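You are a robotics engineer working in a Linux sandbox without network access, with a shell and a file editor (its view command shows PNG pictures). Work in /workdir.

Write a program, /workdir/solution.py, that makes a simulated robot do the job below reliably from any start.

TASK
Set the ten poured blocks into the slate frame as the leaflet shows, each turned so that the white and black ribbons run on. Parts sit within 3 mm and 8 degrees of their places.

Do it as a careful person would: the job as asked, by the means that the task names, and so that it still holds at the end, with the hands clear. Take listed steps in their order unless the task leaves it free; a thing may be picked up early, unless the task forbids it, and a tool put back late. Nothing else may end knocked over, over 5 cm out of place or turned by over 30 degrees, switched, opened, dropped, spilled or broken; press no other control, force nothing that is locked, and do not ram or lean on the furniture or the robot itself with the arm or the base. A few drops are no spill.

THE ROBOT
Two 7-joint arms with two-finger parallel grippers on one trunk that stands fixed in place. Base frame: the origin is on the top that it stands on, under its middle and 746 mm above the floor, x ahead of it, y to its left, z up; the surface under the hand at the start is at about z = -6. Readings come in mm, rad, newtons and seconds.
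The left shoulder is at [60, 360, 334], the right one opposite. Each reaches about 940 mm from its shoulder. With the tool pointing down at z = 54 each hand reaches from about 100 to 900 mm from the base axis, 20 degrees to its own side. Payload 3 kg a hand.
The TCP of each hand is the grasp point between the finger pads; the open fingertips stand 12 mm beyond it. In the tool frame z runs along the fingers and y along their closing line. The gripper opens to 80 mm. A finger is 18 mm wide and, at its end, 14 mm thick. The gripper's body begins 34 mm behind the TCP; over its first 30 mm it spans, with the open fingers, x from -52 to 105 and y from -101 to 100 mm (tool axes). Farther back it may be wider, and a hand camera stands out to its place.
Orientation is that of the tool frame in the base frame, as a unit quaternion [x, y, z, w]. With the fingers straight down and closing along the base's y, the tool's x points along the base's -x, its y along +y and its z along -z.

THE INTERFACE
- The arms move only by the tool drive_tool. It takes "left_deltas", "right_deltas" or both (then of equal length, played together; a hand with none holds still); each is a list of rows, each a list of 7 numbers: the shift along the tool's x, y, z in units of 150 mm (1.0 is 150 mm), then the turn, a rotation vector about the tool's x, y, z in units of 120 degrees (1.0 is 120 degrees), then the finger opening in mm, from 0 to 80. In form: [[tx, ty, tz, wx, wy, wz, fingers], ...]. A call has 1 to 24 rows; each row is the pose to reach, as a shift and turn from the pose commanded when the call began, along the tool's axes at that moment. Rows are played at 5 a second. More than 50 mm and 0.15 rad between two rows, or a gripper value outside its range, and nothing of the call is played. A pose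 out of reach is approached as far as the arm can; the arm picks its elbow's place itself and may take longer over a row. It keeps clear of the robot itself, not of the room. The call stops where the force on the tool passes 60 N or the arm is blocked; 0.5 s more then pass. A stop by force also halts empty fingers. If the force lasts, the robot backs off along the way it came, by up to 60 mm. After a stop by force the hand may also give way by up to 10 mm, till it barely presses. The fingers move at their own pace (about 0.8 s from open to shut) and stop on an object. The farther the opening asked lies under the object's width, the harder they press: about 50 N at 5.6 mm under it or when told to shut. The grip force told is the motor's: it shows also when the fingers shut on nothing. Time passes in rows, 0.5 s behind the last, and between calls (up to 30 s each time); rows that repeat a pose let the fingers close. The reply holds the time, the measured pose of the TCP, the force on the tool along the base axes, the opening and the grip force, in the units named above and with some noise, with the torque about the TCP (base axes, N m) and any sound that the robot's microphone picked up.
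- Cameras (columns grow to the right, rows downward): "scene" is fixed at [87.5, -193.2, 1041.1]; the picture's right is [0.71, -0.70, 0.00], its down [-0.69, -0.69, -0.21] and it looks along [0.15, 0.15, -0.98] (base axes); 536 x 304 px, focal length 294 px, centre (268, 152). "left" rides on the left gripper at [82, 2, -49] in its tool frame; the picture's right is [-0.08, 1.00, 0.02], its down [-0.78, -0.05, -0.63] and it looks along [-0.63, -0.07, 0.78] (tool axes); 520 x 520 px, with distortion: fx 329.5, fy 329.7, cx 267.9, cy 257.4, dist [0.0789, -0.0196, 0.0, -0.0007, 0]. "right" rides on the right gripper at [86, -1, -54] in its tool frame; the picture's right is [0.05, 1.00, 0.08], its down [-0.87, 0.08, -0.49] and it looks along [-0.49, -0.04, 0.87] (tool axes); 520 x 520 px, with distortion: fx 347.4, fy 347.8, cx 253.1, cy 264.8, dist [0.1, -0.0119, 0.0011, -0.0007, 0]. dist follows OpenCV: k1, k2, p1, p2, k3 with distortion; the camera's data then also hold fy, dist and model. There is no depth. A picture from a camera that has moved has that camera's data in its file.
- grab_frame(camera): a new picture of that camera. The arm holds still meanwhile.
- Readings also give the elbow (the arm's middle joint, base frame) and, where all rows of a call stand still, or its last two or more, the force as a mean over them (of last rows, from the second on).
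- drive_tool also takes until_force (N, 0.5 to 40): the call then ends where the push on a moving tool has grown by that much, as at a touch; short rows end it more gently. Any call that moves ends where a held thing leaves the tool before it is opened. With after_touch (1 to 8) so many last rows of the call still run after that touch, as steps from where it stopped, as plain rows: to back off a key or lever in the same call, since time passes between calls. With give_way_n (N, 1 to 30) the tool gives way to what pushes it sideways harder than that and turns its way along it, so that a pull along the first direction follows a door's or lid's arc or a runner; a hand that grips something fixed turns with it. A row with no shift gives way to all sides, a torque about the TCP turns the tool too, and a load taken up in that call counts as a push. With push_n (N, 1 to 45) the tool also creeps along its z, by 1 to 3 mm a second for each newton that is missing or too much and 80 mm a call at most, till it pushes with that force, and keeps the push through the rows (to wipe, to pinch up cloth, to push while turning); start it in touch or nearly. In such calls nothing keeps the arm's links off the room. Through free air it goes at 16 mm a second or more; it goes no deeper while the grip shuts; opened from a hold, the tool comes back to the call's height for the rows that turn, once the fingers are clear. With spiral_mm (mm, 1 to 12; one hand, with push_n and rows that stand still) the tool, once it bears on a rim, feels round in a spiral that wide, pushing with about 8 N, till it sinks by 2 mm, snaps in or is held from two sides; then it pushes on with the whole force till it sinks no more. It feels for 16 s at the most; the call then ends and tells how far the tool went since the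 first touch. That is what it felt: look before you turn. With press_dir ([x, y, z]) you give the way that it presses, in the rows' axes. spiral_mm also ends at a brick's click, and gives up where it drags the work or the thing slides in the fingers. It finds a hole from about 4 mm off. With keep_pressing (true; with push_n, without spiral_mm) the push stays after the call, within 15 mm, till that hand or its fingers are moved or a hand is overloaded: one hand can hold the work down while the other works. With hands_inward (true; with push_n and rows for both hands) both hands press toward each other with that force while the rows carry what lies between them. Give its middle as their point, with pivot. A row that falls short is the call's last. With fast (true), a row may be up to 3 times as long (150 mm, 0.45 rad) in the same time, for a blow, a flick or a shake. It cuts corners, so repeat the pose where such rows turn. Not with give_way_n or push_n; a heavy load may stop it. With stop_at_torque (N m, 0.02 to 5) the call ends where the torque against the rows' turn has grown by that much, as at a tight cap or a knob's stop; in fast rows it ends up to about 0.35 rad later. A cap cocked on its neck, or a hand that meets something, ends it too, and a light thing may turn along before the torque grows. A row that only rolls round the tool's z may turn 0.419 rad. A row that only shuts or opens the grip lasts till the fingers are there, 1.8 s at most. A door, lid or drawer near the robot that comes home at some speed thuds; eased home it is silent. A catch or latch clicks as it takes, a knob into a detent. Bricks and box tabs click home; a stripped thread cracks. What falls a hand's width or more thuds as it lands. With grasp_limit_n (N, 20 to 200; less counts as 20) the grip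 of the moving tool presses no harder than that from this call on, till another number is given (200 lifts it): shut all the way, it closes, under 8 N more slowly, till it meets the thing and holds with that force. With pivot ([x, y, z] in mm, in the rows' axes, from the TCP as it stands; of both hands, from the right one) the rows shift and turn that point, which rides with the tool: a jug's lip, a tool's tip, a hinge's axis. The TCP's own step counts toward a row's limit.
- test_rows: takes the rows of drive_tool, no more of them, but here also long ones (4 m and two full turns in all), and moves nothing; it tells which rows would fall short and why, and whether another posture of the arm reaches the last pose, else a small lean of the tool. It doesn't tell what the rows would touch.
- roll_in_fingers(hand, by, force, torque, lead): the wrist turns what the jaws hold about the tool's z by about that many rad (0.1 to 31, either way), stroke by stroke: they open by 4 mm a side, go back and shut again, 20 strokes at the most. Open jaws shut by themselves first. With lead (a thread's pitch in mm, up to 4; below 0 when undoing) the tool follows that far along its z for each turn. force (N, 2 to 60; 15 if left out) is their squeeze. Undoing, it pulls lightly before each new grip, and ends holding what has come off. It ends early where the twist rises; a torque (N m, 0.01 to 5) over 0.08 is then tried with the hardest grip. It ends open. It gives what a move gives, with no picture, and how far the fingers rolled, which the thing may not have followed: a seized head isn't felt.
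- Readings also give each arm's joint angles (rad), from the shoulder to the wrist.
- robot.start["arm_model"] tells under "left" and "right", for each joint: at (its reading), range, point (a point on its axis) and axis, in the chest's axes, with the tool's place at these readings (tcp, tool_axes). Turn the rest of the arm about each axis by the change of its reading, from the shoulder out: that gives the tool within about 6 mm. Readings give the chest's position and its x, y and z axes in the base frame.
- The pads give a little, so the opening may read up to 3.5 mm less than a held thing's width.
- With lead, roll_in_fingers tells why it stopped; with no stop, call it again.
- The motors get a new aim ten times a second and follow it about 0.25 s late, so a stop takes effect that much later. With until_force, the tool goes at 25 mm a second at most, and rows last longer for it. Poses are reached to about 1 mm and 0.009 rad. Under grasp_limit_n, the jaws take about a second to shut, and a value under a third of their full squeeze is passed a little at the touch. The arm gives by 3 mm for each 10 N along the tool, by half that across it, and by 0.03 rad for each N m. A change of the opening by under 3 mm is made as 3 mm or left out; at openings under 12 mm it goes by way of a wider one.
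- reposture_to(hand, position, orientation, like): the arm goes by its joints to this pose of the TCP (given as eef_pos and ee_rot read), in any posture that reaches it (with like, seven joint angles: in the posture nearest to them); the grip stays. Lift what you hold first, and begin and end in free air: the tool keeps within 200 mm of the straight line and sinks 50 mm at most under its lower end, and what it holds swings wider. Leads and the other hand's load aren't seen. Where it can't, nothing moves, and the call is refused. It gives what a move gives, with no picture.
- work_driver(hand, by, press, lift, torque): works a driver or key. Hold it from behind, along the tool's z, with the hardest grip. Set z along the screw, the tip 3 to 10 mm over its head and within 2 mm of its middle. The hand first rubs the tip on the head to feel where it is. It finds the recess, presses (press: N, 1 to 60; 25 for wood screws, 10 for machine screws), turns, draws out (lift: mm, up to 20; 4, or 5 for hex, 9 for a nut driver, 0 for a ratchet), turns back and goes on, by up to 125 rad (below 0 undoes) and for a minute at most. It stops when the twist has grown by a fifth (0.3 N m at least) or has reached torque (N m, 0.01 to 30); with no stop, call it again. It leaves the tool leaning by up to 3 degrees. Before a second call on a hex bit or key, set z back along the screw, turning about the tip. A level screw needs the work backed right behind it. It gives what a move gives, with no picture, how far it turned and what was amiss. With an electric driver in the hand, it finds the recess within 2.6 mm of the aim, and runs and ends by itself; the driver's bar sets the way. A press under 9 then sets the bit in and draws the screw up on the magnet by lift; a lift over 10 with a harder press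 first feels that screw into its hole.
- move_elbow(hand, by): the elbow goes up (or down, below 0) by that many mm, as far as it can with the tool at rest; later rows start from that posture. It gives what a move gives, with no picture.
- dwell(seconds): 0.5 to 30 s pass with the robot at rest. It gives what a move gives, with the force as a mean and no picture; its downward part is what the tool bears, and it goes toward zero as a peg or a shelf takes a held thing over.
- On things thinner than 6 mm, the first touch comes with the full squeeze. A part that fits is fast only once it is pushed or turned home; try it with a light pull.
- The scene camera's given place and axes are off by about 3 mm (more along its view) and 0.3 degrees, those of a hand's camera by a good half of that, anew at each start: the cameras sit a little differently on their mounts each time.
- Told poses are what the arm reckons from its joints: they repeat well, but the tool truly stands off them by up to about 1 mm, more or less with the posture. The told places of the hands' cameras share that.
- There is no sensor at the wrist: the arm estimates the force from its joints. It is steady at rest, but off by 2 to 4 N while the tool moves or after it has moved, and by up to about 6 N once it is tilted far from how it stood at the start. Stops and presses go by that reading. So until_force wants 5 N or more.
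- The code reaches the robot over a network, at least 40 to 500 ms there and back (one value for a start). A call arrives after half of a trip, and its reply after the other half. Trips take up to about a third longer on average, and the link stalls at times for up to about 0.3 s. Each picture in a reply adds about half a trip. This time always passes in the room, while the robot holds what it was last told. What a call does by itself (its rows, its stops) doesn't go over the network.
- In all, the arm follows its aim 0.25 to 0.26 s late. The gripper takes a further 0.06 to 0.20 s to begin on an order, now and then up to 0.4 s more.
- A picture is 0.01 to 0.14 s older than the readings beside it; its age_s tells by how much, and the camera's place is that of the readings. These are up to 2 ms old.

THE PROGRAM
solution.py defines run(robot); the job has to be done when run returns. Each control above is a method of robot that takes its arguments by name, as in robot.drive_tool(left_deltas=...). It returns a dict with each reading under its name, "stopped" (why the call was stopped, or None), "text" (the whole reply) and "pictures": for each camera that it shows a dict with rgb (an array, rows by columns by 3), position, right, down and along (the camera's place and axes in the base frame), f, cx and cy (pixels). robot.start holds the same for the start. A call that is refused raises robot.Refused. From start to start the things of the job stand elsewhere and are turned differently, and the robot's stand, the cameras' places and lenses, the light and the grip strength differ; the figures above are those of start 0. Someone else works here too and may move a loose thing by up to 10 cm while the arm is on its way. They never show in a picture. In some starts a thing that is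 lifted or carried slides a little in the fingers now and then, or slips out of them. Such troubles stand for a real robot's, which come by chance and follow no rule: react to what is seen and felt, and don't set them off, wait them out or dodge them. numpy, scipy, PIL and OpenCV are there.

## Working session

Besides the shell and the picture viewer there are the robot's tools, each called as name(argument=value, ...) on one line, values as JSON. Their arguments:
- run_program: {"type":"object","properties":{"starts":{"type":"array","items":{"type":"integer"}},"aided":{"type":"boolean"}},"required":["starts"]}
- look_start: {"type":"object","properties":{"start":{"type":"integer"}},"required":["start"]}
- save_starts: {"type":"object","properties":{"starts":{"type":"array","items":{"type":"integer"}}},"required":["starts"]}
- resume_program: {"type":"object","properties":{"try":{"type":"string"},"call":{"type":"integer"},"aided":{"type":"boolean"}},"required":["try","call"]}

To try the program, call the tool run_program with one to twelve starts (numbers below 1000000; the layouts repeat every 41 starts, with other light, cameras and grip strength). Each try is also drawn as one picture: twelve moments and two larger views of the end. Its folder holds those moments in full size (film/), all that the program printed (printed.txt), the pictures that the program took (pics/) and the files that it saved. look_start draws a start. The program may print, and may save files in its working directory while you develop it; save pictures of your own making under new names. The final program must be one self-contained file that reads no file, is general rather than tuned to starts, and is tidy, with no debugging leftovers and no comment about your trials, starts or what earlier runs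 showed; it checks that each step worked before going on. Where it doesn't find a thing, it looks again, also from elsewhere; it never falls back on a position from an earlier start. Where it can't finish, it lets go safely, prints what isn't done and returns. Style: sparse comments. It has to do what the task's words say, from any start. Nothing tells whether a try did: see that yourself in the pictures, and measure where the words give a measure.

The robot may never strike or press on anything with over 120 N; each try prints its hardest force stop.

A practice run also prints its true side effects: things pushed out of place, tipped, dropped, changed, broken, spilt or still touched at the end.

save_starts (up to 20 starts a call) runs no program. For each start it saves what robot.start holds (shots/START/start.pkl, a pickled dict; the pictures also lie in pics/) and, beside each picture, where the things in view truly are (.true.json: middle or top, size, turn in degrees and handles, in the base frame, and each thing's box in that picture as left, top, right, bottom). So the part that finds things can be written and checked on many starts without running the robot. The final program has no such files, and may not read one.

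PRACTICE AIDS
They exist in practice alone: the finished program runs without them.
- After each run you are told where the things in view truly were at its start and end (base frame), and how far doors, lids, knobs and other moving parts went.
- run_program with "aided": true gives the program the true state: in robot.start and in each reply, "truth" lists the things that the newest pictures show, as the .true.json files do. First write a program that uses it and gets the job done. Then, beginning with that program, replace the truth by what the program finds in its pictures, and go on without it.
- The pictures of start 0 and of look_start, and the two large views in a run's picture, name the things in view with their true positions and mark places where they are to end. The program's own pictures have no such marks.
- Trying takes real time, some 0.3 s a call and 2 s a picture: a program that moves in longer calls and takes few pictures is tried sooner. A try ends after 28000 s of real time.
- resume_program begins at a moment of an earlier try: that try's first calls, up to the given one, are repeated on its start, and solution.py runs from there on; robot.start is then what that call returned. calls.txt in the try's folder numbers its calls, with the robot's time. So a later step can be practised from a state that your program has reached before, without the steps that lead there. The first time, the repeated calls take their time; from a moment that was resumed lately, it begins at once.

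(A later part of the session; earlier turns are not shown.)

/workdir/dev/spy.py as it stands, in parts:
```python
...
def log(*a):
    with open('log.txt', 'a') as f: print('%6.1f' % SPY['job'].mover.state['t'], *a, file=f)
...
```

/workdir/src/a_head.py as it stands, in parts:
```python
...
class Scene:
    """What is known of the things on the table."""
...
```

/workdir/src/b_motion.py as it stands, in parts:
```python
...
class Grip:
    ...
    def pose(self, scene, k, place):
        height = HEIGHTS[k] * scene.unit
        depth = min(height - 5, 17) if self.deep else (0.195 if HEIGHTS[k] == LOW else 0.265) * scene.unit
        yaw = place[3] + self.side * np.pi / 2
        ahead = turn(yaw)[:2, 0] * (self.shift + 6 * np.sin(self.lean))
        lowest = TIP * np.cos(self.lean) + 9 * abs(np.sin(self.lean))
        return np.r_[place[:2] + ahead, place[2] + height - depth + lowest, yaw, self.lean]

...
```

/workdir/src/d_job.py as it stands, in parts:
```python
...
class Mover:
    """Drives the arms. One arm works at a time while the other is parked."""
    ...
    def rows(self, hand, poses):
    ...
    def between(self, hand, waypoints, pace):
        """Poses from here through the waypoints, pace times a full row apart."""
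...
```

```bash
cd /workdir; cat > dev/stops.py <<'E'
import sys,re,glob
for d in sorted(sum([glob.glob(f'/workdir/runs/{a}*') for a in sys.argv[1:]],[])):
  print('==',d)
  for l in open(d+'/all.txt'):
    parts=l.strip().split(' ; ')
    odd=[p for p in parts[1:] if not re.match(r'(left_|right_|chest)',p)]
    if odd: print(parts[0],'|',' | '.join(odd)[:300])
E
python dev/stops.py 016; sed -n 26p runs/016_start24/all.txt
```

```text
== /workdir/runs/016_start24
1 drive_tool drive<drive<move<find_leaflet t: 1.6 | left joints allow a turn about the tool's z of: [4.014, -1.745]
2 drive_tool drive<drive<move<find_leaflet t: 2.8 | right joints allow a turn about the tool's z of: [1.745, -4.014]
4 drive_tool drive<drive<move<go t: 4.9 | left joints allow a turn about the tool's z of: [5.411, -3.665]
6 drive_tool drive<drive<move<go t: 7.0 | right joints allow a turn about the tool's z of: [3.316, -5.411]
13 drive_tool drive<drive<move<go t: 16.6 | left joints allow a turn about the tool's z of: [2.793, -2.793]
16 drive_tool drive<drive<move<go t: 19.5 | left joints allow a turn about the tool's z of: [4.014, -2.269]
19 drive_tool drive<drive<move<go t: 23.1 | left joints allow a turn about the tool's z of: [4.363, -1.222]
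22 drive_tool drive<drive<move<go t: 25.5 | left joints allow a turn about the tool's z of: [4.189, -1.571]
26 drive_tool drive<drive<move<go t: 31.9 | right joints allow a turn about the tool's z of: [1.571, -4.538]
29 drive_tool drive<drive<move<go t: 35.4 | right joints allow a turn about the tool's z of: [1.745, -4.712]
32 drive_tool drive<drive<move<go t: 39.0 | right joints allow a turn about the tool's z of: [2.967, -2.793]
35 drive_tool drive<drive<move<go t: 42.5 | right joints allow a turn about the tool's z of: [2.793, -4.538]
38 drive_tool drive<drive<move<go t: 47.3 | right joints allow a turn about the tool's z of: [2.443, -3.84]
42 drive_tool drive<drive<move<pick t: 58.1 | left joints allow a turn about the tool's z of: [2.967, -3.665]
44 drive_tool drive<drive<move<pick t: 59.7 | left joints allow a turn about the tool's z of: [2.967, -3.665]
45 drive_tool drive<drive<pick t: 61.5 | left joints allow a turn about the tool's z of: [2.967, -3.665]
46 drive_tool set_fingers<pick<advance t: 63.2 | left joints allow a turn about the tool's z of: [2.967, -3.665]
47 drive_tool drive<drive<move<pick t: 64.7 | left joints allow a turn about the tool's z of: [2.967, -3.665]
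49 drive_tool drive<drive<move<carry t: 67.4 | left joints allow a turn about the tool's z of: [2.618, -4.363]
51 drive_tool drive<drive<move<insert t: 69.0 | left joints allow a turn about the tool's z of: [2.618, -3.142]
52 drive_tool drive<drive<move<insert t: 69.9 | left joints allow a turn about the tool's z of: [2.618, -3.142]
53 drive_tool drive<drive<move<insert t: 70.8 | left joints allow a turn about the tool's z of: [2.618, -3.142]
54 drive_tool drive<drive<press_home t: 72.5 | left joints allow a turn about the tool's z of: [2.618, -2.967] | stopped in row 5 (left hand): the force on the tool changed by as much as was asked; the commanded pose now lies on the row's line, as far along as the tool got
55 drive_tool drive<drive<press_home t: 73.6 | left joints allow a turn about the tool's z of: [2.618, -2.967] | stopped in row 2 (left hand): the force on the tool changed by as much as was asked; the commanded pose now lies on the row's line, as far along as the tool got
56 drive_tool drive<drive<move<insert t: 74.7 | left joints allow a turn about the tool's z of: [2.618, -4.189]
58 drive_tool drive<drive<move<insert t: 76.3 | left joints allow a turn about the tool's z of: [2.618, -3.316]
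59 drive_tool drive<drive<move<insert t: 77.2 | left joints allow a turn about the tool's z of: [2.618, -3.142]
60 drive_tool drive<drive<move<insert t: 78.1 | left joints allow a turn about the tool's z of: [2.618, -3.142]
61 drive_tool drive<drive<press_home t: 80.2 | left joints allow a turn about the tool's z of: [2.618, -2.967] | stopped in row 7 (left hand): the force on the tool changed by as much as was asked; the commanded pose now lies on the row's line, as far along as the tool got
62 drive_tool set_fingers<let_go<insert<advance t: 81.5 | left joints allow a turn about the tool's z of: [2.618, -2.967]
63 drive_tool drive<drive<move<let_go t: 82.8 | left joints allow a turn about the tool's z of: [2.618, -4.189]
68 drive_tool drive<drive<move<pick t: 92.3 | right joints allow a turn about the tool's z of: [1.92, -3.665]
70 drive_tool drive<drive<move<pick t: 93.9 | right joints allow a turn about the tool's z of: [2.094, -4.712]
71 drive_tool drive<drive<pick t: 95.6 | right joints allow a turn about the tool's z of: [2.094, -4.712]
72 drive_tool set_fingers<pick<advance t: 96.9 | right joints allow a turn about the tool's z of: [2.094, -4.712]
73 drive_tool drive<drive<move<pick t: 98.4 | right joints allow a turn about the tool's z of: [1.92, -3.665]
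75 drive_tool drive<drive<move<carry t: 101.6 | right joints allow a turn about the tool's z of: [2.269, -3.491]
77 drive_tool drive<drive<move<lower t: 102.8 | right joints allow a turn about the tool's z of: [2.269, -3.491]
78 drive_tool drive<drive<lower t: 106.6 | right joints allow a turn about the tool's z of: [2.269, -3.665] | stopped in row 15 (right hand): the force on the tool changed by as much as was asked; the commanded pose now lies on the row's line, as far along as the tool got
79 drive_tool set_fingers<let_go<lower t: 107.8 | right joints allow a turn about the tool's z of: [2.269, -3.665]
80 drive_tool drive<drive<move<let_go t: 109.1 | right joints allow a turn about the tool's z of: [2.269, -3.491]
83 drive_tool drive<drive<move<pick t: 115.0 | left joints allow a turn about the tool's z of: [2.967, -2.793]
84 drive_tool drive<drive<move<pick t: 118.1 | left joints allow a turn about the tool's z of: [2.094, -4.538]
86 drive_tool drive<drive<move<pick t: 119.9 | left joints allow a turn about the tool's z of: [2.094, -4.538]
87 drive_tool drive<drive<pick t: 121.6 | left joints allow a turn about the tool's z of: [2.094, -4.538]
88 drive_tool set_fingers<pick<advance t: 123.4 | left joints allow a turn about the tool's z of: [2.094, -4.538]
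89 drive_tool drive<drive<move<pick t: 124.9 | left joints allow a turn about the tool's z of: [2.094, -4.538]
91 drive_tool drive<drive<move<carry t: 127.7 | left joints allow a turn about the tool's z of: [2.443, -4.712]
93 drive_tool drive<drive<move<insert t: 129.3 | left joints allow a turn about the tool's z of: [2.618, -4.712]
94 drive_tool drive<drive<move<insert t: 130.2 | left joints allow a turn about the tool's z of: [2.618, -4.712]
95 drive_tool drive<drive<move<insert t: 131.1 | left joints allow a turn about the tool's z of: [2.618, -4.712]
96 drive_tool drive<drive<press_home t: 133.2 | left joints allow a turn about the tool's z of: [2.618, -4.712] | stopped in row 7 (left hand): the force on the tool changed by as much as was asked; the commanded pose now lies on the row's line, as far along as the tool got
97 drive_tool set_fingers<let_go<insert<advance t: 134.4 | left joints allow a turn about the tool's z of: [2.618, -4.712]
98 drive_tool drive<drive<move<let_go t: 135.7 | left joints allow a turn about the tool's z of: [2.443, -4.712]
103 drive_tool drive<drive<move<pick t: 146.4 | right joints allow a turn about the tool's z of: [1.571, -5.061]
105 drive_tool drive<drive<move<pick t: 148.7 | right joints allow a turn about the tool's z of: [1.92, -5.061]
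106 drive_tool drive<drive<pick t: 150.4 | right joints allow a turn about the tool's z of: [1.92, -5.061]
107 drive_tool set_fingers<pick<advance t: 151.9 | right joints allow a turn about the tool's z of: [1.92, -5.061]
108 drive_tool drive<drive<move<pick t: 153.4 | right joints allow a turn about the tool's z of: [1.571, -5.061]
110 drive_tool drive<drive<move<carry t: 156.1 | right joints allow a turn about the tool's z of: [2.269, -4.014]
112 drive_tool drive<drive<move<insert t: 157.8 | right joints allow a turn about the tool's z of: [2.094, -4.014]
113 drive_tool drive<drive<move<insert t: 158.7 | right joints allow a turn about the tool's z of: [2.094, -4.014]
114 drive_tool drive<drive<move<insert t: 159.5 | right joints allow a turn about the tool's z of: [2.094, -4.014]
115 drive_tool drive<drive<press_home t: 161.6 | right joints allow a turn about the tool's z of: [2.094, -4.014] | stops so far: 1, the hardest at 90 N | stopped in row 7 (right hand): the force on the tool passed its limit at 90 N (the readings are from after the stop); the commanded pose is now the measured one
116 drive_tool drive<drive<press_home t: 162.8 | right joints allow a turn about the tool's z of: [2.094, -4.014] | stops so far: 2, the hardest at 91 N | stopped in row 3 (right hand): the force on the tool passed its limit at 91 N (the readings are from after the stop); the commanded pose is now the measured one
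117 drive_tool set_fingers<let_go<insert<advance t: 164.1 | right joints allow a turn about the tool's z of: [2.094, -4.014] | stops so far: 2, the hardest at 91 N
118 drive_tool drive<drive<move<let_go t: 165.4 | right joints allow a turn about the tool's z of: [2.269, -4.014] | stops so far: 2, the hardest at 91 N
120 reposture_to swing<park<look_at<look_down t: 168.9 | stops so far: 2, the hardest at 91 N
122 drive_tool drive<drive<move<go t: 172.9 | left joints allow a turn about the tool's z of: [4.538, -1.745] | stops so far: 2, the hardest at 91 N
124 reposture_to swing<park<advance<work t: 176.3 | stops so far: 2, the hardest at 91 N
126 drive_tool drive<drive<move<pick t: 179.7 | right joints allow a turn about the tool's z of: [2.618, -3.142] | stops so far: 2, the hardest at 91 N
127 drive_tool drive<drive<move<pick t: 182.8 | right joints allow a turn about the tool's z of: [4.014, -2.443] | stops so far: 2, the hardest at 91 N
129 drive_tool drive<drive<move<pick t: 184.4 | right joints allow a turn about the tool's z of: [4.014, -2.443] | stops so far: 2, the hardest at 91 N
130 drive_tool drive<drive<pick t: 186.1 | right joints allow a turn about the tool's z of: [4.014, -2.443] | stops so far: 2, the hardest at 91 N
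131 drive_tool set_fingers<pick<advance t: 187.9 | right joints allow a turn about the tool's z of: [4.014, -2.443] | stops so far: 2, the hardest at 91 N
132 drive_tool drive<drive<move<pick t: 189.4 | right joints allow a turn about the tool's z of: [4.014, -2.443] | stops so far: 2, the hardest at 91 N
134 drive_tool drive<drive<move<carry t: 192.1 | right joints allow a turn about the tool's z of: [5.061, -2.269] | stops so far: 2, the hardest at 91 N
136 drive_tool drive<drive<move<insert t: 193.8 | right joints allow a turn about the tool's z of: [5.061, -2.443] | stops so far: 2, the hardest at 91 N
137 drive_tool drive<drive<move<insert t: 194.6 | right joints allow a turn about the tool's z of: [5.061, -2.443] | stops so far: 2, the hardest at 91 N
138 drive_tool drive<drive<move<insert t: 195.5 | right joints allow a turn about the tool's z of: [5.061, -2.443] | stops so far: 2, the hardest at 91 N
139 drive_tool drive<drive<press_home t: 197.7 | right joints allow a turn about the tool's z of: [5.061, -2.443] | stops so far: 2, the hardest at 91 N | stopped in row 7 (right hand): the force on the tool changed by as much as was asked; the commanded pose now lies on the row's line, as far along as the tool got
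140 drive_tool drive<drive<press_home t: 198.8 | right joints allow a turn about the tool's z of: [5.061, -2.443] | stops so far: 2, the hardest at 91 N | stopped in row 2 (right hand): the force on the tool changed by as much as was asked; the commanded pose now lies on the row's line, as far along as the tool got
141 drive_tool set_fingers<let_go<insert<advance t: 200.1 | right joints allow a turn about the tool's z of: [5.061, -2.443] | stops so far: 2, the hardest at 91 N
142 drive_tool drive<drive<move<let_go t: 201.3 | right joints allow a turn about the tool's z of: [4.189, -2.269] | stops so far: 2, the hardest at 91 N
144 reposture_to swing<park<advance<work t: 204.2 | stops so far: 2, the hardest at 91 N
145 reposture_to swing<park<advance<work t: 206.3 | stops so far: 2, the hardest at 91 N
147 drive_tool drive<drive<move<pick t: 211.0 | right joints allow a turn about the tool's z of: [2.443, -4.712] | stops so far: 2, the hardest at 91 N
148 dwell drive<drive<move<pick t: 212.2 | stops so far: 2, the hardest at 91 N
149 drive_tool drive<drive<move<pick t: 213.1 | right joints allow a turn about the tool's z of: [2.443, -4.712] | stops so far: 2, the hardest at 91 N
151 drive_tool drive<drive<move<pick t: 214.7 | right joints allow a turn about the tool's z of: [2.618, -4.712] | stops so far: 2, the hardest at 91 N
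152 drive_tool drive<drive<pick t: 216.3 | right joints allow a turn about the tool's z of: [2.618, -4.712] | stops so far: 2, the hardest at 91 N
153 drive_tool set_fingers<pick<advance t: 218.1 | right joints allow a turn about the tool's z of: [2.618, -4.712] | stops so far: 2, the hardest at 91 N
154 drive_tool drive<drive<move<pick t: 219.6 | right joints allow a turn about the tool's z of: [2.618, -4.712] | stops so far: 2, the hardest at 91 N
156 drive_tool drive<drive<move<carry t: 221.9 | right joints allow a turn about the tool's z of: [2.793, -3.665] | stops so far: 2, the hardest at 91 N
158 drive_tool drive<drive<move<insert t: 223.6 | right joints allow a turn about the tool's z of: [3.665, -3.665] | stops so far: 2, the hardest at 91 N
159 drive_tool drive<drive<move<insert t: 224.4 | right joints allow a turn about the tool's z of: [3.665, -3.665] | stops so far: 2, the hardest at 91 N
160 drive_tool drive<drive<move<insert t: 225.3 | right joints allow a turn about the tool's z of: [3.665, -3.665] | stops so far: 2, the hardest at 91 N
161 drive_tool drive<drive<press_home t: 227.4 | right joints allow a turn about the tool's z of: [3.665, -3.84] | stops so far: 2, the hardest at 91 N | stopped in row 7 (right hand): the force on the tool changed by as much as was asked; the commanded pose now lies on the row's line, as far along as the tool got
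162 drive_tool drive<drive<press_home t: 228.6 | right joints allow a turn about the tool's z of: [3.665, -3.84] | stops so far: 2, the hardest at 91 N | stopped in row 3 (right hand): the force on the tool changed by as much as was asked; the commanded pose now lies on the row's line, as far along as the tool got
163 drive_tool set_fingers<let_go<insert<advance t: 229.9 | right joints allow a turn about the tool's z of: [3.665, -3.84] | stops so far: 2, the hardest at 91 N
164 drive_tool drive<drive<move<let_go t: 231.2 | right joints allow a turn about the tool's z of: [2.793, -3.665] | stops so far: 2, the hardest at 91 N
166 reposture_to swing<park<advance<work t: 233.8 | stops so far: 2, the hardest at 91 N
167 reposture_to swing<park<advance<work t: 235.9 | stops so far: 2, the hardest at 91 N
170 drive_tool drive<drive<move<pick t: 240.5 | right joints allow a turn about the tool's z of: [3.316, -3.142] | stops so far: 2, the hardest at 91 N
171 drive_tool drive<drive<move<pick t: 244.2 | right joints allow a turn about the tool's z of: [4.363, -2.094] | stops so far: 2, the hardest at 91 N
173 drive_tool drive<drive<move<pick t: 245.8 | right joints allow a turn about the tool's z of: [4.538, -2.094] | stops so far: 2, the hardest at 91 N
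174 drive_tool drive<drive<pick t: 247.6 | right joints allow a turn about the tool's z of: [4.363, -2.094] | stops so far: 2, the hardest at 91 N
175 drive_tool set_fingers<pick<advance t: 249.4 | right joints allow a turn about the tool's z of: [4.363, -2.094] | stops so far: 2, the hardest at 91 N
176 drive_tool drive<drive<move<pick t: 250.8 | right joints allow a turn about the tool's z of: [4.363, -2.094] | stops so far: 2, the hardest at 91 N
178 drive_tool drive<drive<move<carry t: 253.5 | right joints allow a turn about the tool's z of: [3.142, -2.443] | stops so far: 2, the hardest at 91 N
180 drive_tool drive<drive<move<insert t: 255.2 | right joints allow a turn about the tool's z of: [2.793, -2.618] | stops so far: 2, the hardest at 91 N
181 drive_tool drive<drive<move<insert t: 256.0 | right joints allow a turn about the tool's z of: [2.793, -2.618] | stops so far: 2, the hardest at 91 N
182 drive_tool drive<drive<move<insert t: 256.9 | right joints allow a turn about the tool's z of: [2.793, -2.618] | stops so far: 2, the hardest at 91 N
183 drive_tool drive<drive<press_home t: 259.0 | right joints allow a turn about the tool's z of: [1.571, -2.443] | stops so far: 2, the hardest at 91 N | stopped in row 7 (right hand): the force on the tool changed by as much as was asked; the commanded pose now lies on the row's line, as far along as the tool got
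184 drive_tool set_fingers<let_go<insert<advance t: 260.3 | right joints allow a turn about the tool's z of: [1.571, -2.443] | stops so far: 2, the hardest at 91 N
185 drive_tool drive<drive<move<let_go t: 261.6 | right joints allow a turn about the tool's z of: [4.189, -2.269] | stops so far: 2, the hardest at 91 N
187 reposture_to swing<park<advance<work t: 264.4 | stops so far: 2, the hardest at 91 N
188 reposture_to swing<park<advance<work t: 266.5 | stops so far: 2, the hardest at 91 N
190 drive_tool drive<drive<move<pick t: 271.8 | left joints allow a turn about the tool's z of: [4.189, -1.92] | stops so far: 2, the hardest at 91 N
192 drive_tool drive<drive<move<pick t: 274.1 | left joints allow a turn about the tool's z of: [4.189, -1.92] | stops so far: 2, the hardest at 91 N
193 drive_tool drive<drive<pick t: 275.8 | left joints allow a turn about the tool's z of: [4.189, -1.92] | stops so far: 2, the hardest at 91 N
194 drive_tool set_fingers<pick<advance t: 277.6 | left joints allow a turn about the tool's z of: [4.189, -1.92] | stops so far: 2, the hardest at 91 N
195 drive_tool drive<drive<move<pick t: 279.1 | left joints allow a turn about the tool's z of: [4.189, -1.92] | stops so far: 2, the hardest at 91 N
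197 drive_tool drive<drive<move<carry t: 282.9 | left joints allow a turn about the tool's z of: [2.618, -3.665] | stops so far: 2, the hardest at 91 N
198 drive_tool drive<drive<move<carry t: 286.7 | left joints allow a turn about the tool's z of: [1.047, -6.109] | stops so far: 2, the hardest at 91 N
200 drive_tool drive<drive<move<insert t: 288.3 | left joints allow a turn about the tool's z of: [1.047, -6.109] | stops so far: 2, the hardest at 91 N
201 drive_tool drive<drive<move<insert t: 289.2 | left joints allow a turn about the tool's z of: [1.047, -6.109] | stops so far: 2, the hardest at 91 N
202 drive_tool drive<drive<move<insert t: 290.1 | left joints allow a turn about the tool's z of: [1.047, -6.109] | stops so far: 2, the hardest at 91 N
203 drive_tool drive<drive<press_home t: 291.6 | left joints allow a turn about the tool's z of: [1.047, -6.109] | stops so far: 2, the hardest at 91 N | stopped in row 4 (left hand): the force on the tool changed by as much as was asked; the commanded pose now lies on the row's line, as far along as the tool got
204 drive_tool drive<drive<press_home t: 292.7 | left joints allow a turn about the tool's z of: [1.047, -6.109] | stops so far: 2, the hardest at 91 N | stopped in row 2 (left hand): the force on the tool changed by as much as was asked; the commanded pose now lies on the row's line, as far along as the tool got
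205 drive_tool drive<drive<move<insert t: 293.8 | left joints allow a turn about the tool's z of: [0.873, -6.109] | stops so far: 2, the hardest at 91 N
207 drive_tool drive<drive<move<insert t: 295.4 | left joints allow a turn about the tool's z of: [1.047, -6.109] | stops so far: 2, the hardest at 91 N
208 drive_tool drive<drive<move<insert t: 296.3 | left joints allow a turn about the tool's z of: [1.047, -6.109] | stops so far: 2, the hardest at 91 N
209 drive_tool drive<drive<move<insert t: 297.2 | left joints allow a turn about the tool's z of: [1.047, -6.109] | stops so far: 2, the hardest at 91 N
210 drive_tool drive<drive<press_home t: 299.5 | left joints allow a turn about the tool's z of: [1.047, -6.109] | stops so far: 2, the hardest at 91 N | stopped in row 7 (left hand): the force on the tool changed by as much as was asked; the commanded pose now lies on the row's line, as far along as the tool got
211 drive_tool set_fingers<let_go<insert<advance t: 300.8 | left joints allow a turn about the tool's z of: [1.047, -6.109] | stops so far: 2, the hardest at 91 N
212 drive_tool drive<drive<move<let_go t: 302.0 | left joints allow a turn about the tool's z of: [0.873, -6.109] | stops so far: 2, the hardest at 91 N
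215 drive_tool drive<drive<move<go t: 307.8 | left joints allow a turn about the tool's z of: [3.491, -2.793] | stops so far: 2, the hardest at 91 N
216 drive_tool drive<drive<move<go t: 312.2 | left joints allow a turn about the tool's z of: [5.76, -1.222] | stops so far: 2, the hardest at 91 N
217 reposture_to swing<park<advance<work t: 315.3 | stops so far: 2, the hardest at 91 N
218 reposture_to swing<park<advance<work t: 318.1 | stops so far: 2, the hardest at 91 N
220 drive_tool drive<drive<move<pick t: 322.8 | left joints allow a turn about the tool's z of: [3.142, -3.491] | stops so far: 2, the hardest at 91 N
222 drive_tool drive<drive<move<pick t: 324.4 | left joints allow a turn about the tool's z of: [3.142, -3.665] | stops so far: 2, the hardest at 91 N
223 drive_tool drive<drive<pick t: 326.1 | left joints allow a turn about the tool's z of: [3.142, -3.665] | stops so far: 2, the hardest at 91 N
224 drive_tool set_fingers<pick<advance t: 327.8 | left joints allow a turn about the tool's z of: [3.142, -3.665] | stops so far: 2, the hardest at 91 N
225 drive_tool drive<drive<move<pick t: 329.3 | left joints allow a turn about the tool's z of: [3.142, -3.491] | stops so far: 2, the hardest at 91 N
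227 drive_tool drive<drive<move<carry t: 333.8 | left joints allow a turn about the tool's z of: [0.873, -6.283] | stops so far: 2, the hardest at 91 N
229 drive_tool drive<drive<move<insert t: 335.4 | left joints allow a turn about the tool's z of: [0.873, -6.283] | stops so far: 2, the hardest at 91 N
230 drive_tool drive<drive<move<insert t: 336.3 | left joints allow a turn about the tool's z of: [0.873, -6.283] | stops so far: 2, the hardest at 91 N
231 drive_tool drive<drive<move<insert t: 337.2 | left joints allow a turn about the tool's z of: [0.873, -6.283] | stops so far: 2, the hardest at 91 N
232 drive_tool drive<drive<press_home t: 339.5 | left joints allow a turn about the tool's z of: [0.873, -6.283] | stops so far: 2, the hardest at 91 N | stopped in row 7 (left hand): the force on the tool changed by as much as was asked; the commanded pose now lies on the row's line, as far along as the tool got
233 drive_tool set_fingers<let_go<insert<advance t: 340.8 | left joints allow a turn about the tool's z of: [0.873, -6.283] | stops so far: 2, the hardest at 91 N
234 drive_tool drive<drive<move<let_go t: 342.1 | left joints allow a turn about the tool's z of: [0.873, -5.76] | stops so far: 2, the hardest at 91 N
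236 reposture_to swing<park<advance<work t: 345.9 | stops so far: 2, the hardest at 91 N
237 reposture_to swing<park<advance<work t: 348.9 | stops so far: 2, the hardest at 91 N
239 drive_tool drive<drive<move<pick t: 353.7 | left joints allow a turn about the tool's z of: [4.712, -2.094] | stops so far: 2, the hardest at 91 N
241 drive_tool drive<drive<move<pick t: 355.3 | left joints allow a turn about the tool's z of: [4.712, -2.269] | stops so far: 2, the hardest at 91 N
242 drive_tool drive<drive<pick t: 357.0 | left joints allow a turn about the tool's z of: [4.712, -2.269] | stops so far: 2, the hardest at 91 N
243 drive_tool set_fingers<pick<advance t: 359.5 | left joints allow a turn about the tool's z of: [4.712, -2.269] | stops so far: 2, the hardest at 91 N
244 drive_tool drive<drive<move<pick t: 361.0 | left joints allow a turn about the tool's z of: [4.538, -2.269] | stops so far: 2, the hardest at 91 N
246 drive_tool drive<drive<move<carry t: 365.5 | left joints allow a turn about the tool's z of: [2.269, -4.712] | stops so far: 2, the hardest at 91 N
248 drive_tool drive<drive<move<insert t: 367.1 | left joints allow a turn about the tool's z of: [2.269, -4.887] | stops so far: 2, the hardest at 91 N
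249 drive_tool drive<drive<move<insert t: 368.0 | left joints allow a turn about the tool's z of: [2.269, -4.887] | stops so far: 2, the hardest at 91 N
250 drive_tool drive<drive<move<insert t: 368.9 | left joints allow a turn about the tool's z of: [2.269, -4.887] | stops so far: 2, the hardest at 91 N
251 drive_tool drive<drive<press_home t: 371.1 | left joints allow a turn about the tool's z of: [2.269, -4.887] | stops so far: 2, the hardest at 91 N | stopped in row 7 (left hand): the force on the tool changed by as much as was asked; the commanded pose now lies on the row's line, as far along as the tool got
252 drive_tool set_fingers<let_go<insert<advance t: 372.4 | left joints allow a turn about the tool's z of: [2.269, -4.887] | stops so far: 2, the hardest at 91 N
253 drive_tool drive<drive<move<let_go t: 373.6 | left joints allow a turn about the tool's z of: [2.269, -4.712] | stops so far: 2, the hardest at 91 N
256 drive_tool drive<drive<move<go t: 378.4 | left joints allow a turn about the tool's z of: [3.84, -2.269] | stops so far: 2, the hardest at 91 N
259 drive_tool drive<drive<move<go t: 382.9 | left joints allow a turn about the tool's z of: [5.236, -1.396] | stops so far: 2, the hardest at 91 N
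261 reposture_to swing<park<overview<recover t: 386.4 | stops so far: 2, the hardest at 91 N
265 drive_tool drive<drive<move<pick t: 392.0 | right joints allow a turn about the tool's z of: [0.524, -5.934] | stops so far: 2, the hardest at 91 N
268 reposture_to swing<park<advance<work t: 396.0 | stops so far: 2, the hardest at 91 N
269 reposture_to swing<park<advance<work t: 398.2 | stops so far: 2, the hardest at 91 N
271 drive_tool drive<drive<move<pick t: 402.9 | right joints allow a turn about the tool's z of: [1.396, -5.411] | stops so far: 2, the hardest at 91 N
272 dwell drive<drive<move<pick t: 404.1 | stops so far: 2, the hardest at 91 N
273 drive_tool drive<drive<move<pick t: 405.1 | right joints allow a turn about the tool's z of: [1.396, -5.411] | stops so far: 2, the hardest at 91 N
275 drive_tool drive<drive<move<pick t: 406.9 | right joints allow a turn about the tool's z of: [1.571, -5.411] | stops so far: 2, the hardest at 91 N
276 drive_tool drive<drive<pick t: 408.6 | right joints allow a turn about the tool's z of: [1.571, -5.411] | stops so far: 2, the hardest at 91 N
277 drive_tool set_fingers<pick<advance t: 410.1 | right joints allow a turn about the tool's z of: [1.571, -5.411] | stops so far: 2, the hardest at 91 N
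278 drive_tool drive<drive<move<pick t: 411.5 | right joints allow a turn about the tool's z of: [1.571, -5.411] | stops so far: 2, the hardest at 91 N
280 drive_tool drive<drive<move<carry t: 413.6 | right joints allow a turn about the tool's z of: [1.047, -5.411] | stops so far: 2, the hardest at 91 N
282 drive_tool drive<drive<aim<insert t: 415.2 | right joints allow a turn about the tool's z of: [1.222, -4.363] | stops so far: 2, the hardest at 91 N
284 drive_tool drive<drive<move<aim t: 416.9 | right joints allow a turn about the tool's z of: [1.047, -5.411] | stops so far: 2, the hardest at 91 N
285 drive_tool drive<drive<move<insert t: 418.1 | right joints allow a turn about the tool's z of: [2.094, -5.411] | stops so far: 2, the hardest at 91 N
286 drive_tool drive<drive<move<insert t: 419.0 | right joints allow a turn about the tool's z of: [2.094, -5.411] | stops so far: 2, the hardest at 91 N
287 drive_tool drive<drive<move<insert t: 419.9 | right joints allow a turn about the tool's z of: [2.094, -5.411] | stops so far: 2, the hardest at 91 N
288 drive_tool drive<drive<press_home t: 421.9 | right joints allow a turn about the tool's z of: [2.094, -5.411] | stops so far: 2, the hardest at 91 N | stopped in row 7 (right hand): the force on the tool changed by as much as was asked; the commanded pose now lies on the row's line, as far along as the tool got
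289 drive_tool set_fingers<let_go<insert<advance t: 423.2 | right joints allow a turn about the tool's z of: [2.094, -5.411] | stops so far: 2, the hardest at 91 N
290 drive_tool drive<drive<move<let_go t: 424.5 | right joints allow a turn about the tool's z of: [1.047, -5.411] | stops so far: 2, the hardest at 91 N
292 reposture_to swing<park<look_at<look_down t: 427.3 | stops so far: 2, the hardest at 91 N
293 reposture_to swing<park<look_at<look_down t: 429.3 | stops so far: 2, the hardest at 91 N
295 drive_tool drive<drive<move<go t: 432.6 | left joints allow a turn about the tool's z of: [3.84, -1.745] | stops so far: 2, the hardest at 91 N
297 reposture_to swing<park<inspect t: 436.4 | stops so far: 2, the hardest at 91 N
54 drive_tool drive<drive<press_home t: 72.5 ; left_eef_pos: [134.4, -97.3, 32.5] ; left_ee_rot: [1.0, -0.02, 0.007, 0.001] ; left_contact_force: [-0.4, 2.4, 0.3] ; left_moment: [-0.32, -0.19, 0.14] ; left_opening: 42.6 ; left_finger_force: 47.5 ; left_joint angles: [0.794, 0.487, 0.499, 2.438, -0.754, 0.353, -1.218] ; left_elbow: [179.9, 181.0, 579.2] ; right_eef_pos: [342.3, -462.7, 522.0] ; right_ee_rot: [0.205, 0.955, 0.032, -0.214] ; right_contact_force: [-0.3, -2.2, 1.7] ; right_moment: [0.16, 0.11, -0.17] ; right_opening: 80.1 ; right_finger_force: 0.0 ; right_joint angles: [-0.344, -0.482, -0.005, 2.021, 0.002, 2.039, 0.073] ; right_elbow: [-8.9, -336.1, 651.9] ; left joints allow a turn about the tool's z of: [2.618, -2.967] ; chest position: [-0.1, 0.1, 334.0] ; chest axes: [[1.0, 0.0, 0.0], [0.0, 1.0, 0.0], [0.0, 0.0, 1.0]] ; stopped in row 5 (left hand): the force on the tool changed by as much as was asked; the commanded pose now lies on the row's line, as far along as the tool got
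```

```bash
cd /workdir; cat > dev/stops.py <<'E'
import sys,re,glob
for d in sorted(sum([glob.glob(f'/workdir/runs/{a}*') for a in sys.argv[1:]],[])):
  print('==',d)
  for l in open(d+'/all.txt'):
    parts=l.strip().split(' ; ')
    odd=[p for p in parts[1:] if not re.match(r'(left|right|chest|stops so far)',p) and 'as much as was asked' not in p]
    if odd: print(parts[0],'|',' | '.join(odd)[:200])
E
cat > dev/call.py <<'E'
"""python dev/call.py RUN hand first last"""
import sys,re
run,hand,a,b=sys.argv[1],sys.argv[2],int(sys.argv[3]),int(sys.argv[4])
for l in open(f'/workdir/runs/{run}/all.txt'):
    if a<=int(l.split()[0])<=b:
        parts=l.strip().split(' ; ')
        print(parts[0],'|',' '.join(p.split('_',1)[1].replace('contact_','').replace('joint angles','q') for p in parts if p.startswith(hand+'_') and 'elbow' not in p),'STOP' if 'stopped' in l else '')
E
python dev/call.py 016_start24 right 110 118; grep -n -A12 " 151.9\| 153.4" runs/016_start24/log.txt | cut -c1-260 | head -20
```

```text
110 drive_tool drive<drive<move<carry t: 156.1 | eef_pos: [235.8, -101.7, 71.3] ee_rot: [-0.681, 0.717, -0.102, -0.107] force: [0.2, 0.0, -1.3] moment: [-0.06, 0.09, -0.01] opening: 42.6 finger_force: 47.1 q: [-0.052, 0.141, 0.997, 2.794, -0.513, 0.59, -0.093] 
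112 drive_tool drive<drive<move<insert t: 157.8 | eef_pos: [238.0, -99.9, 43.0] ee_rot: [-0.683, 0.715, -0.103, -0.107] force: [-0.4, -0.1, -0.8] moment: [0.09, -0.02, -0.04] opening: 42.6 finger_force: 46.6 q: [0.037, 0.309, 0.841, 2.74, -0.782, 0.593, 0.099] 
113 drive_tool drive<drive<move<insert t: 158.7 | eef_pos: [237.7, -101.6, 40.2] ee_rot: [-0.68, 0.717, -0.105, -0.113] force: [-1.0, 0.2, -1.0] moment: [0.01, -0.12, 0.11] opening: 42.6 finger_force: 47.0 q: [0.045, 0.321, 0.829, 2.735, -0.789, 0.604, 0.108] 
114 drive_tool drive<drive<move<insert t: 159.5 | eef_pos: [236.6, -101.2, 39.3] ee_rot: [-0.68, 0.718, -0.102, -0.109] force: [-1.2, 0.1, -1.2] moment: [0.02, -0.12, 0.14] opening: 42.6 finger_force: 47.4 q: [0.051, 0.321, 0.824, 2.738, -0.801, 0.59, 0.12] 
115 drive_tool drive<drive<press_home t: 161.6 | eef_pos: [237.3, -100.9, 30.1] ee_rot: [-0.68, 0.718, -0.105, -0.107] force: [0.0, 1.8, -0.3] moment: [-0.14, -0.06, -0.06] opening: 42.6 finger_force: 46.8 q: [0.087, 0.361, 0.773, 2.723, -0.864, 0.586, 0.169] STOP
116 drive_tool drive<drive<press_home t: 162.8 | eef_pos: [237.5, -100.8, 29.7] ee_rot: [-0.681, 0.717, -0.102, -0.108] force: [0.1, 1.6, -3.0] moment: [-0.22, -0.01, 0.06] opening: 42.6 finger_force: 47.4 q: [0.086, 0.363, 0.773, 2.723, -0.862, 0.585, 0.164] STOP
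117 drive_tool set_fingers<let_go<insert<advance t: 164.1 | eef_pos: [237.5, -100.8, 29.6] ee_rot: [-0.681, 0.717, -0.102, -0.108] force: [0.0, 1.5, -2.9] mean force: [0.01, 1.42, -2.83] moment: [-0.2, 0.02, 0.02] opening: 50.7 finger_force: 0.1 q: [0.086, 0.363, 0.771, 2.723, -0.864, 0.583, 0.164] 
118 drive_tool drive<drive<move<let_go t: 165.4 | eef_pos: [237.5, -101.1, 83.9] ee_rot: [-0.681, 0.717, -0.102, -0.108] force: [0.2, -0.4, -3.4] moment: [-0.02, 0.13, -0.03] opening: 50.7 finger_force: 0.1 q: [-0.133, 0.059, 1.11, 2.806, -0.361, 0.6, -0.206] 
41: 153.4 pick [4 T(55 right [3, 0.3, 0, False] 58 False)] -> True  
42- 156.1 locate_load [v23 L(4 [-3.25  0.18 13.89] [-0.18 -0.19 -0.22])] -> True S[0.64 0.62 0.62 0.65] err[-0.42  0.36 -1.94  0.21] tilt0
43- 156.1 track_frame [[v23]] -> True S[0.73 0.73] [238.77 -70.17 177.24  -4.47  43.67] err[-0.23  0.83  0.23]
44- 162.8 press_home [right [ 237.45 -101.15   28.52    1.52    0.3 ]] -> 1.18  [ 0.05  0.35  1.18 -0.   -0.01][0.1, 1.6, -3.0]
45- 165.4 find_blocks [[v24] True] ->  S[0.51 0.51 0.57 0.49 0.73 0.73 0.69 0.66] [0.94 0.91 0.95 0.92 0.9  0.93 0.93 0.93 0.95 0.84] missing []
46- 165.4 locate_block [v24 4] -> True S[0.51 0.51 0.57 0.49 0.73 0.73 0.69 0.66] [ 242.28 -102.38    3.4     3.1 ]err[ 5.28 -0.38 -4.06  0.34] tilt0
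47- 165.4 track_frame [[v24]] -> True S[0.81 0.81] [238.56 -70.45 177.28  -4.38  43.67] err[-0.44  0.55  0.27]
48- 172.9 find_blocks [[v25] True] ->  S[0.69 0.74 0.61 0.62 0.67 0.69 0.69 0.69] [0.94 0.91 0.95 0.92 0.9  0.93 0.93 0.93 0.95 0.84] missing []
49- 172.9 locate_block [v25 4] -> True S[0.69 0.74 0.61 0.62 0.67 0.69 0.69 0.69] [ 238.   -103.18    5.13    3.08]err[ 1.   -1.18 -2.34 -0.38] tilt0
50- 172.9 track_frame [[v25]] -> True S[0.84 0.84] [238.97 -70.52 177.27  -4.3   43.67] err[-0.03  0.48  0.25]
51- 172.9 confirm [4 right] -> None  
52- 176.3 agreed  -> T(68 right [0, 0, 0, False] 58 False)  
53- 182.8 find_blocks [[v26] False] ->  S[0.63 0.64] [0.94 0.91 0.95 0.92 0.9  0.93 0.93 0.93 0.95 0.84] missing []
```

```bash
cd /workdir; cat > dev/probe.py <<'E'

def run(robot):
    m = Mover(robot, Scene()); h = 'right'; m.opening[h] = 0.0
    np.set_printoptions(suppress=True, precision=2, linewidth=200)
    p = m.pose(h); p[:2] = 237.45, -101.15
    def say():
        s = m.state
        t = [x for x in s.get('truth', []) if x['name'] in ('low green block',)]
        print(m.pose(h), s[h + '_contact_force'], s[h + '_moment'], s[h + '_finger_force'], (s['stopped'] or '')[:75], [x['centre'] for x in t])
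    for z in (33, 31.5, 30.8, 30.2, 29.6, 29, 28.4, 27.8, 27.2, 26.6, 26):
        p[2] = z
        m.state = robot.drive_tool(**m.rows(h, m.between(h, [p], 0.012)))
        say()
        if m.state['stopped']: break
    r = robot.grab_frame(camera=h); print([(x['name'], x['centre']) for x in r['truth']])
    robot.grab_frame(camera='left'); robot.grab_frame(camera='scene')
E
cat src/a_head.py src/b_motion.py src/c1_core.py src/c2_eyes.py src/d_job.py dev/probe.py > solution.py
```

```text
(no output)
```

resume_program(try="016_start24", call=114, aided=true)

```text
start 24: the program ran to its end; ended at 179 s after 14 calls; force stops 1, the hardest at 356 N; side effects: pic low green is still touched; picture: runs/017_start24/film.png
truly, at the start (base frame, mm): slate frame middle [238.0, -71.0, 6.0], turned 177.0 degrees; low purple block middle [325.0, 64.0, 6.0], turned 134.0 degrees; tall purple block middle [438.0, 153.0, 13.0], turned 171.0 degrees; tall blue block middle [292.0, -207.0, 13.0], turned -48.0 degrees; low blue block middle [495.0, 227.0, 6.0], turned 146.0 degrees; low green block middle [180.0, 173.0, 6.0], turned 123.0 degrees; tall green block middle [199.0, -190.0, 13.0], turned -51.0 degrees; tall yellow block middle [321.0, -378.0, 13.0], turned 33.0 degrees; low yellow block middle [184.0, -273.0, 6.0], turned 88.0 degrees; low red block middle [347.0, -266.0, 6.0], turned -132.0 degrees; tall red block middle [277.0, 310.0, 13.0], turned -162.0 degrees; leaflet middle [599.0, -158.0, 126.0], turned -93.0 degrees
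truly, at the end (base frame, mm): slate frame middle [239.0, -69.0, 6.0], turned 177.0 degrees; low purple block middle [325.0, 64.0, 6.0], turned 134.0 degrees; tall purple block middle [438.0, 153.0, 13.0], turned 171.0 degrees; tall blue block middle [293.0, -208.0, 13.0], turned -48.0 degrees; low blue block middle [495.0, 227.0, 6.0], turned 146.0 degrees; low green block middle [237.0, -102.0, 17.0], turned 177.0 degrees; tall green block middle [199.0, -190.0, 13.0], turned -51.0 degrees; tall yellow block middle [321.0, -378.0, 13.0], turned 33.0 degrees; low yellow block middle [189.0, -48.0, 16.0], turned 177.0 degrees; low red block middle [135.0, -96.0, 16.0], turned 177.0 degrees; tall red block middle [277.0, 310.0, 13.0], turned -162.0 degrees; leaflet middle [599.0, -158.0, 126.0], turned -93.0 degrees
[ 237.4  -100.9    33.7     1.52    0.3 ] [-1.0, 0.4, -0.8] [0.0, -0.07, 0.05] 47.1  [[237.0, -103.0, 21.0]]
[ 237.7  -100.9    30.6     1.52    0.3 ] [-0.8, 0.0, 0.0] [0.09, 0.1, 0.12] 46.8  [[238.0, -103.0, 19.0]]
[ 237.8  -100.9    30.5     1.52    0.3 ] [0.1, -0.2, -0.7] [0.01, 0.09, 0.02] 46.8  [[238.0, -103.0, 19.0]]
[ 237.2  -101.9    30.7     1.52    0.3 ] [0.1, 0.9, -1.0] [-0.03, 0.09, -0.09] 46.9  [[237.0, -104.0, 19.0]]
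[ 237.8  -100.9    29.7     1.51    0.3 ] [-0.3, -0.3, -0.6] [0.09, 0.01, -0.08] 46.2  [[238.0, -103.0, 17.0]]
[ 237.8  -100.9    29.6     1.51    0.3 ] [-0.1, -0.1, -0.4] [0.07, 0.02, -0.08] 47.0  [[238.0, -103.0, 17.0]]
[ 237.7  -101.1    29.6     1.52    0.3 ] [0.7, 1.2, 3.1] [0.19, 0.09, -0.06] 46.7  [[237.0, -103.0, 17.0]]
[ 237.7  -101.1    29.6     1.52    0.3 ] [-0.3, -0.4, 11.0] [0.22, 0.06, -0.02] 46.6  [[237.0, -103.0, 17.0]]
[ 237.7  -101.     29.6     1.52    0.3 ] [-1.5, -4.8, 27.0] [0.07, 0.36, 0.02] 47.3  [[237.0, -103.0, 17.0]]
[ 237.5  -100.8    29.6     1.52    0.3 ] [1.5, -6.8, 30.7] [0.18, -0.08, -0.03] 47.3  [[237.0, -103.0, 17.0]]
[ 237.2  -100.2    30.1     1.51    0.29] [-0.5, 2.7, -1.7] [-0.13, 0.1, -0.08] 46.4 stopped in row 6 (right hand): the force on the tool passed its limit at 35 [[237.0, -102.0, 18.0]]
[('slate frame', [239.0, -69.0, 6.0]), ('low purple block', [325.0, 64.0, 6.0]), ('tall purple block', [438.0, 153.0, 13.0]), ('tall blue block', [293.0, -208.0, 13.0]), ('low blue block', [495.0, 227.0, 6.0]), ('low green block', [237.0, -102.0, 17.0]), ('tall green block', [199.0, -190.0, 13.0]), ('tall yellow block', [321.0, -378.0, 13.0]), ('low yellow block', [189.0, -48.0, 16.0]), ('low red block', [134.0, -96.0, 16.0]), ('tall red block', [277.0, 310.0, 13.0]), ('leaflet', [599.0, -158.0, 126.0])]
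```

```bash
cd /workdir; python - <<'E'
import glob,re,numpy as np
np.set_printoptions(suppress=True,precision=2)
for d in sorted(glob.glob('runs/01[456]*')):
    L=open(d+'/log.txt').read().split('\n')
    E=[[float(x) for x in re.search(r'err\[([^\]]*)\]',l).group(1).split()] for l in L if ' locate_load ' in l and 'err[' in l]
    B=[[float(x) for x in re.search(r'err\[([^\]]*)\]',l).group(1).split()] for l in L if ' locate_block ' in l and 'err[' in l]
    cal=[l for l in L if ' calibrate ' in l][0]
    T=[re.search(r'T\((.*)\)',l).group(1).split('[')[1].split(']')[0] for l in L if ' pick ' in l and '-> True' in l]
    print(d,np.median(E,0),np.median(B,0),cal[cal.index('] [')+2:][:230].replace('array','').replace(' ',''))
    print('   ',[t for t in T if t.split(', ')[1]!='0'])
E
```

```text
runs/014_start0 [ 0.17 -0.24  0.61 -0.11] [ 0.2  -0.23  0.3  -0.02] [358.817.07264.52-7.0143.11]err[-0.190.070.5][([0.54,-0.38,0.15,-1.15,-0.22,-1.19]),([-0.38,1.49,3.09,1.58,-2.38,2.92])]
    ['3, 0.85, 0, True', '3, -0.35, -14, True']
runs/014_start1 [ 0.14  0.07  0.88 -0.18] [0.55 0.14 0.86 0.09] [316.5831.17267.91-9.7344.56]err[0.580.17-0.11][([-0.45,0.74,-2.56,-0.46,-0.93,-5.61]),([-0.95,-0.64,-0.18,1.32,-0.4,2.85])]
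    ['3, -0.35, 0, True', '3, 0.7, 14, True', '1, 0.7, 0, True', '3, 0.85, 0, True']
runs/015_start10 [-0.76  0.52 -0.07 -0.18] [ 0.46  0.53 -0.17  0.03] [339.0966.49272.73-6.3649.88]err[0.090.49-0.29][([-0.45,-0.39,-1.24,1.17,-1.23,-2.43]),([-1.25,0.68,1.08,-0.61,-2.2,0.26])]
    ['0, -0.45, -14, True', '1, 0.15, 0, False', '3, 0.15, 0, False']
runs/015_start15 [ 0.08  0.52  0.25 -0.01] [-0.15  0.25  0.05  0.08] [476.87165.35211.73-2.2844.02]err[-0.130.35-0.28][([0.22,0.93,-1.33,-0.14,0.81,-0.85]),([1.46,0.81,-0.11,-1.26,-1.82,-0.15])]
    ['1, 0.15, 0, False', '1, 0.85, 14, True', '2, 0.15, 0, False', '2, -0.15, 0, False']
runs/015_start24 [-0.2   0.17 -1.11  0.3 ] [ 0.01  0.   -1.59  0.24] [238.54-70.53177.29-4.2643.67]err[0.540.470.27][([0.79,2.67,1.09,1.53,-0.43,0.51]),([-1.91,-0.05,1.72,-1.47,-1.82,-2.76])]
    ['3, 0.85, 7, True', '3, 0.3, 0, False', '0, 0.15, 0, False']
runs/015_start33 [ 0.19 -0.19 -0.37 -0.12] [ 0.66 -0.24 -0.87 -0.12] [296.71-73.39176.6-5.346.19]err[0.71-0.39-0.41][([-0.23,1.23,0.37,-0.73,0.29,-0.01]),([1.04,0.08,-1.21,-0.17,1.21,0.8])]
    ['0, 0.7, 7, True', '2, 0.3, 0, False', '3, 0.5, 14, True']
runs/015_start4 [-0.06 -0.57 -0.12  0.27] [ 0.07 -0.1  -0.43  0.07] [281.791.18261.64-1.3543.1]err[0.7-0.82-0.38][([-1.2,1.09,0.96,0.85,-2.08,2.09]),([-0.52,0.36,0.25,-0.63,-1.1,0.13])]
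    ['3, 0.3, 0, False', '2, -0.45, -14, True', '0, 0.15, 0, False', '0, 0.15, 0, False']
runs/015_start7 [-0.12  0.34  0.78 -0.09] [ 0.03  0.25  0.86 -0.19] [416.48218.15226.670.2344.21]err[0.480.15-0.35][([0.13,-0.04,1.04,-1.48,1.83,2.6]),([0.47,0.41,-2.22,-3.93,-1.17,-2.6])]
    ['3, 0.85, 14, True', '1, 0.15, 0, False', '0, 0.3, 0, False']
runs/016_start24 [-0.4   0.32 -1.46  0.09] [-0.04 -0.01 -1.48  0.23] [238.5-70.51177.3-4.2743.67]err[0.50.490.28][([0.82,2.81,1.04,1.55,-0.41,0.56]),([-2.02,-0.03,1.75,-1.46,-1.73,-2.62])]
    ['3, 0.85, 7, True', '3, 0.3, 0, False', '0, 0.15, 0, False']
```

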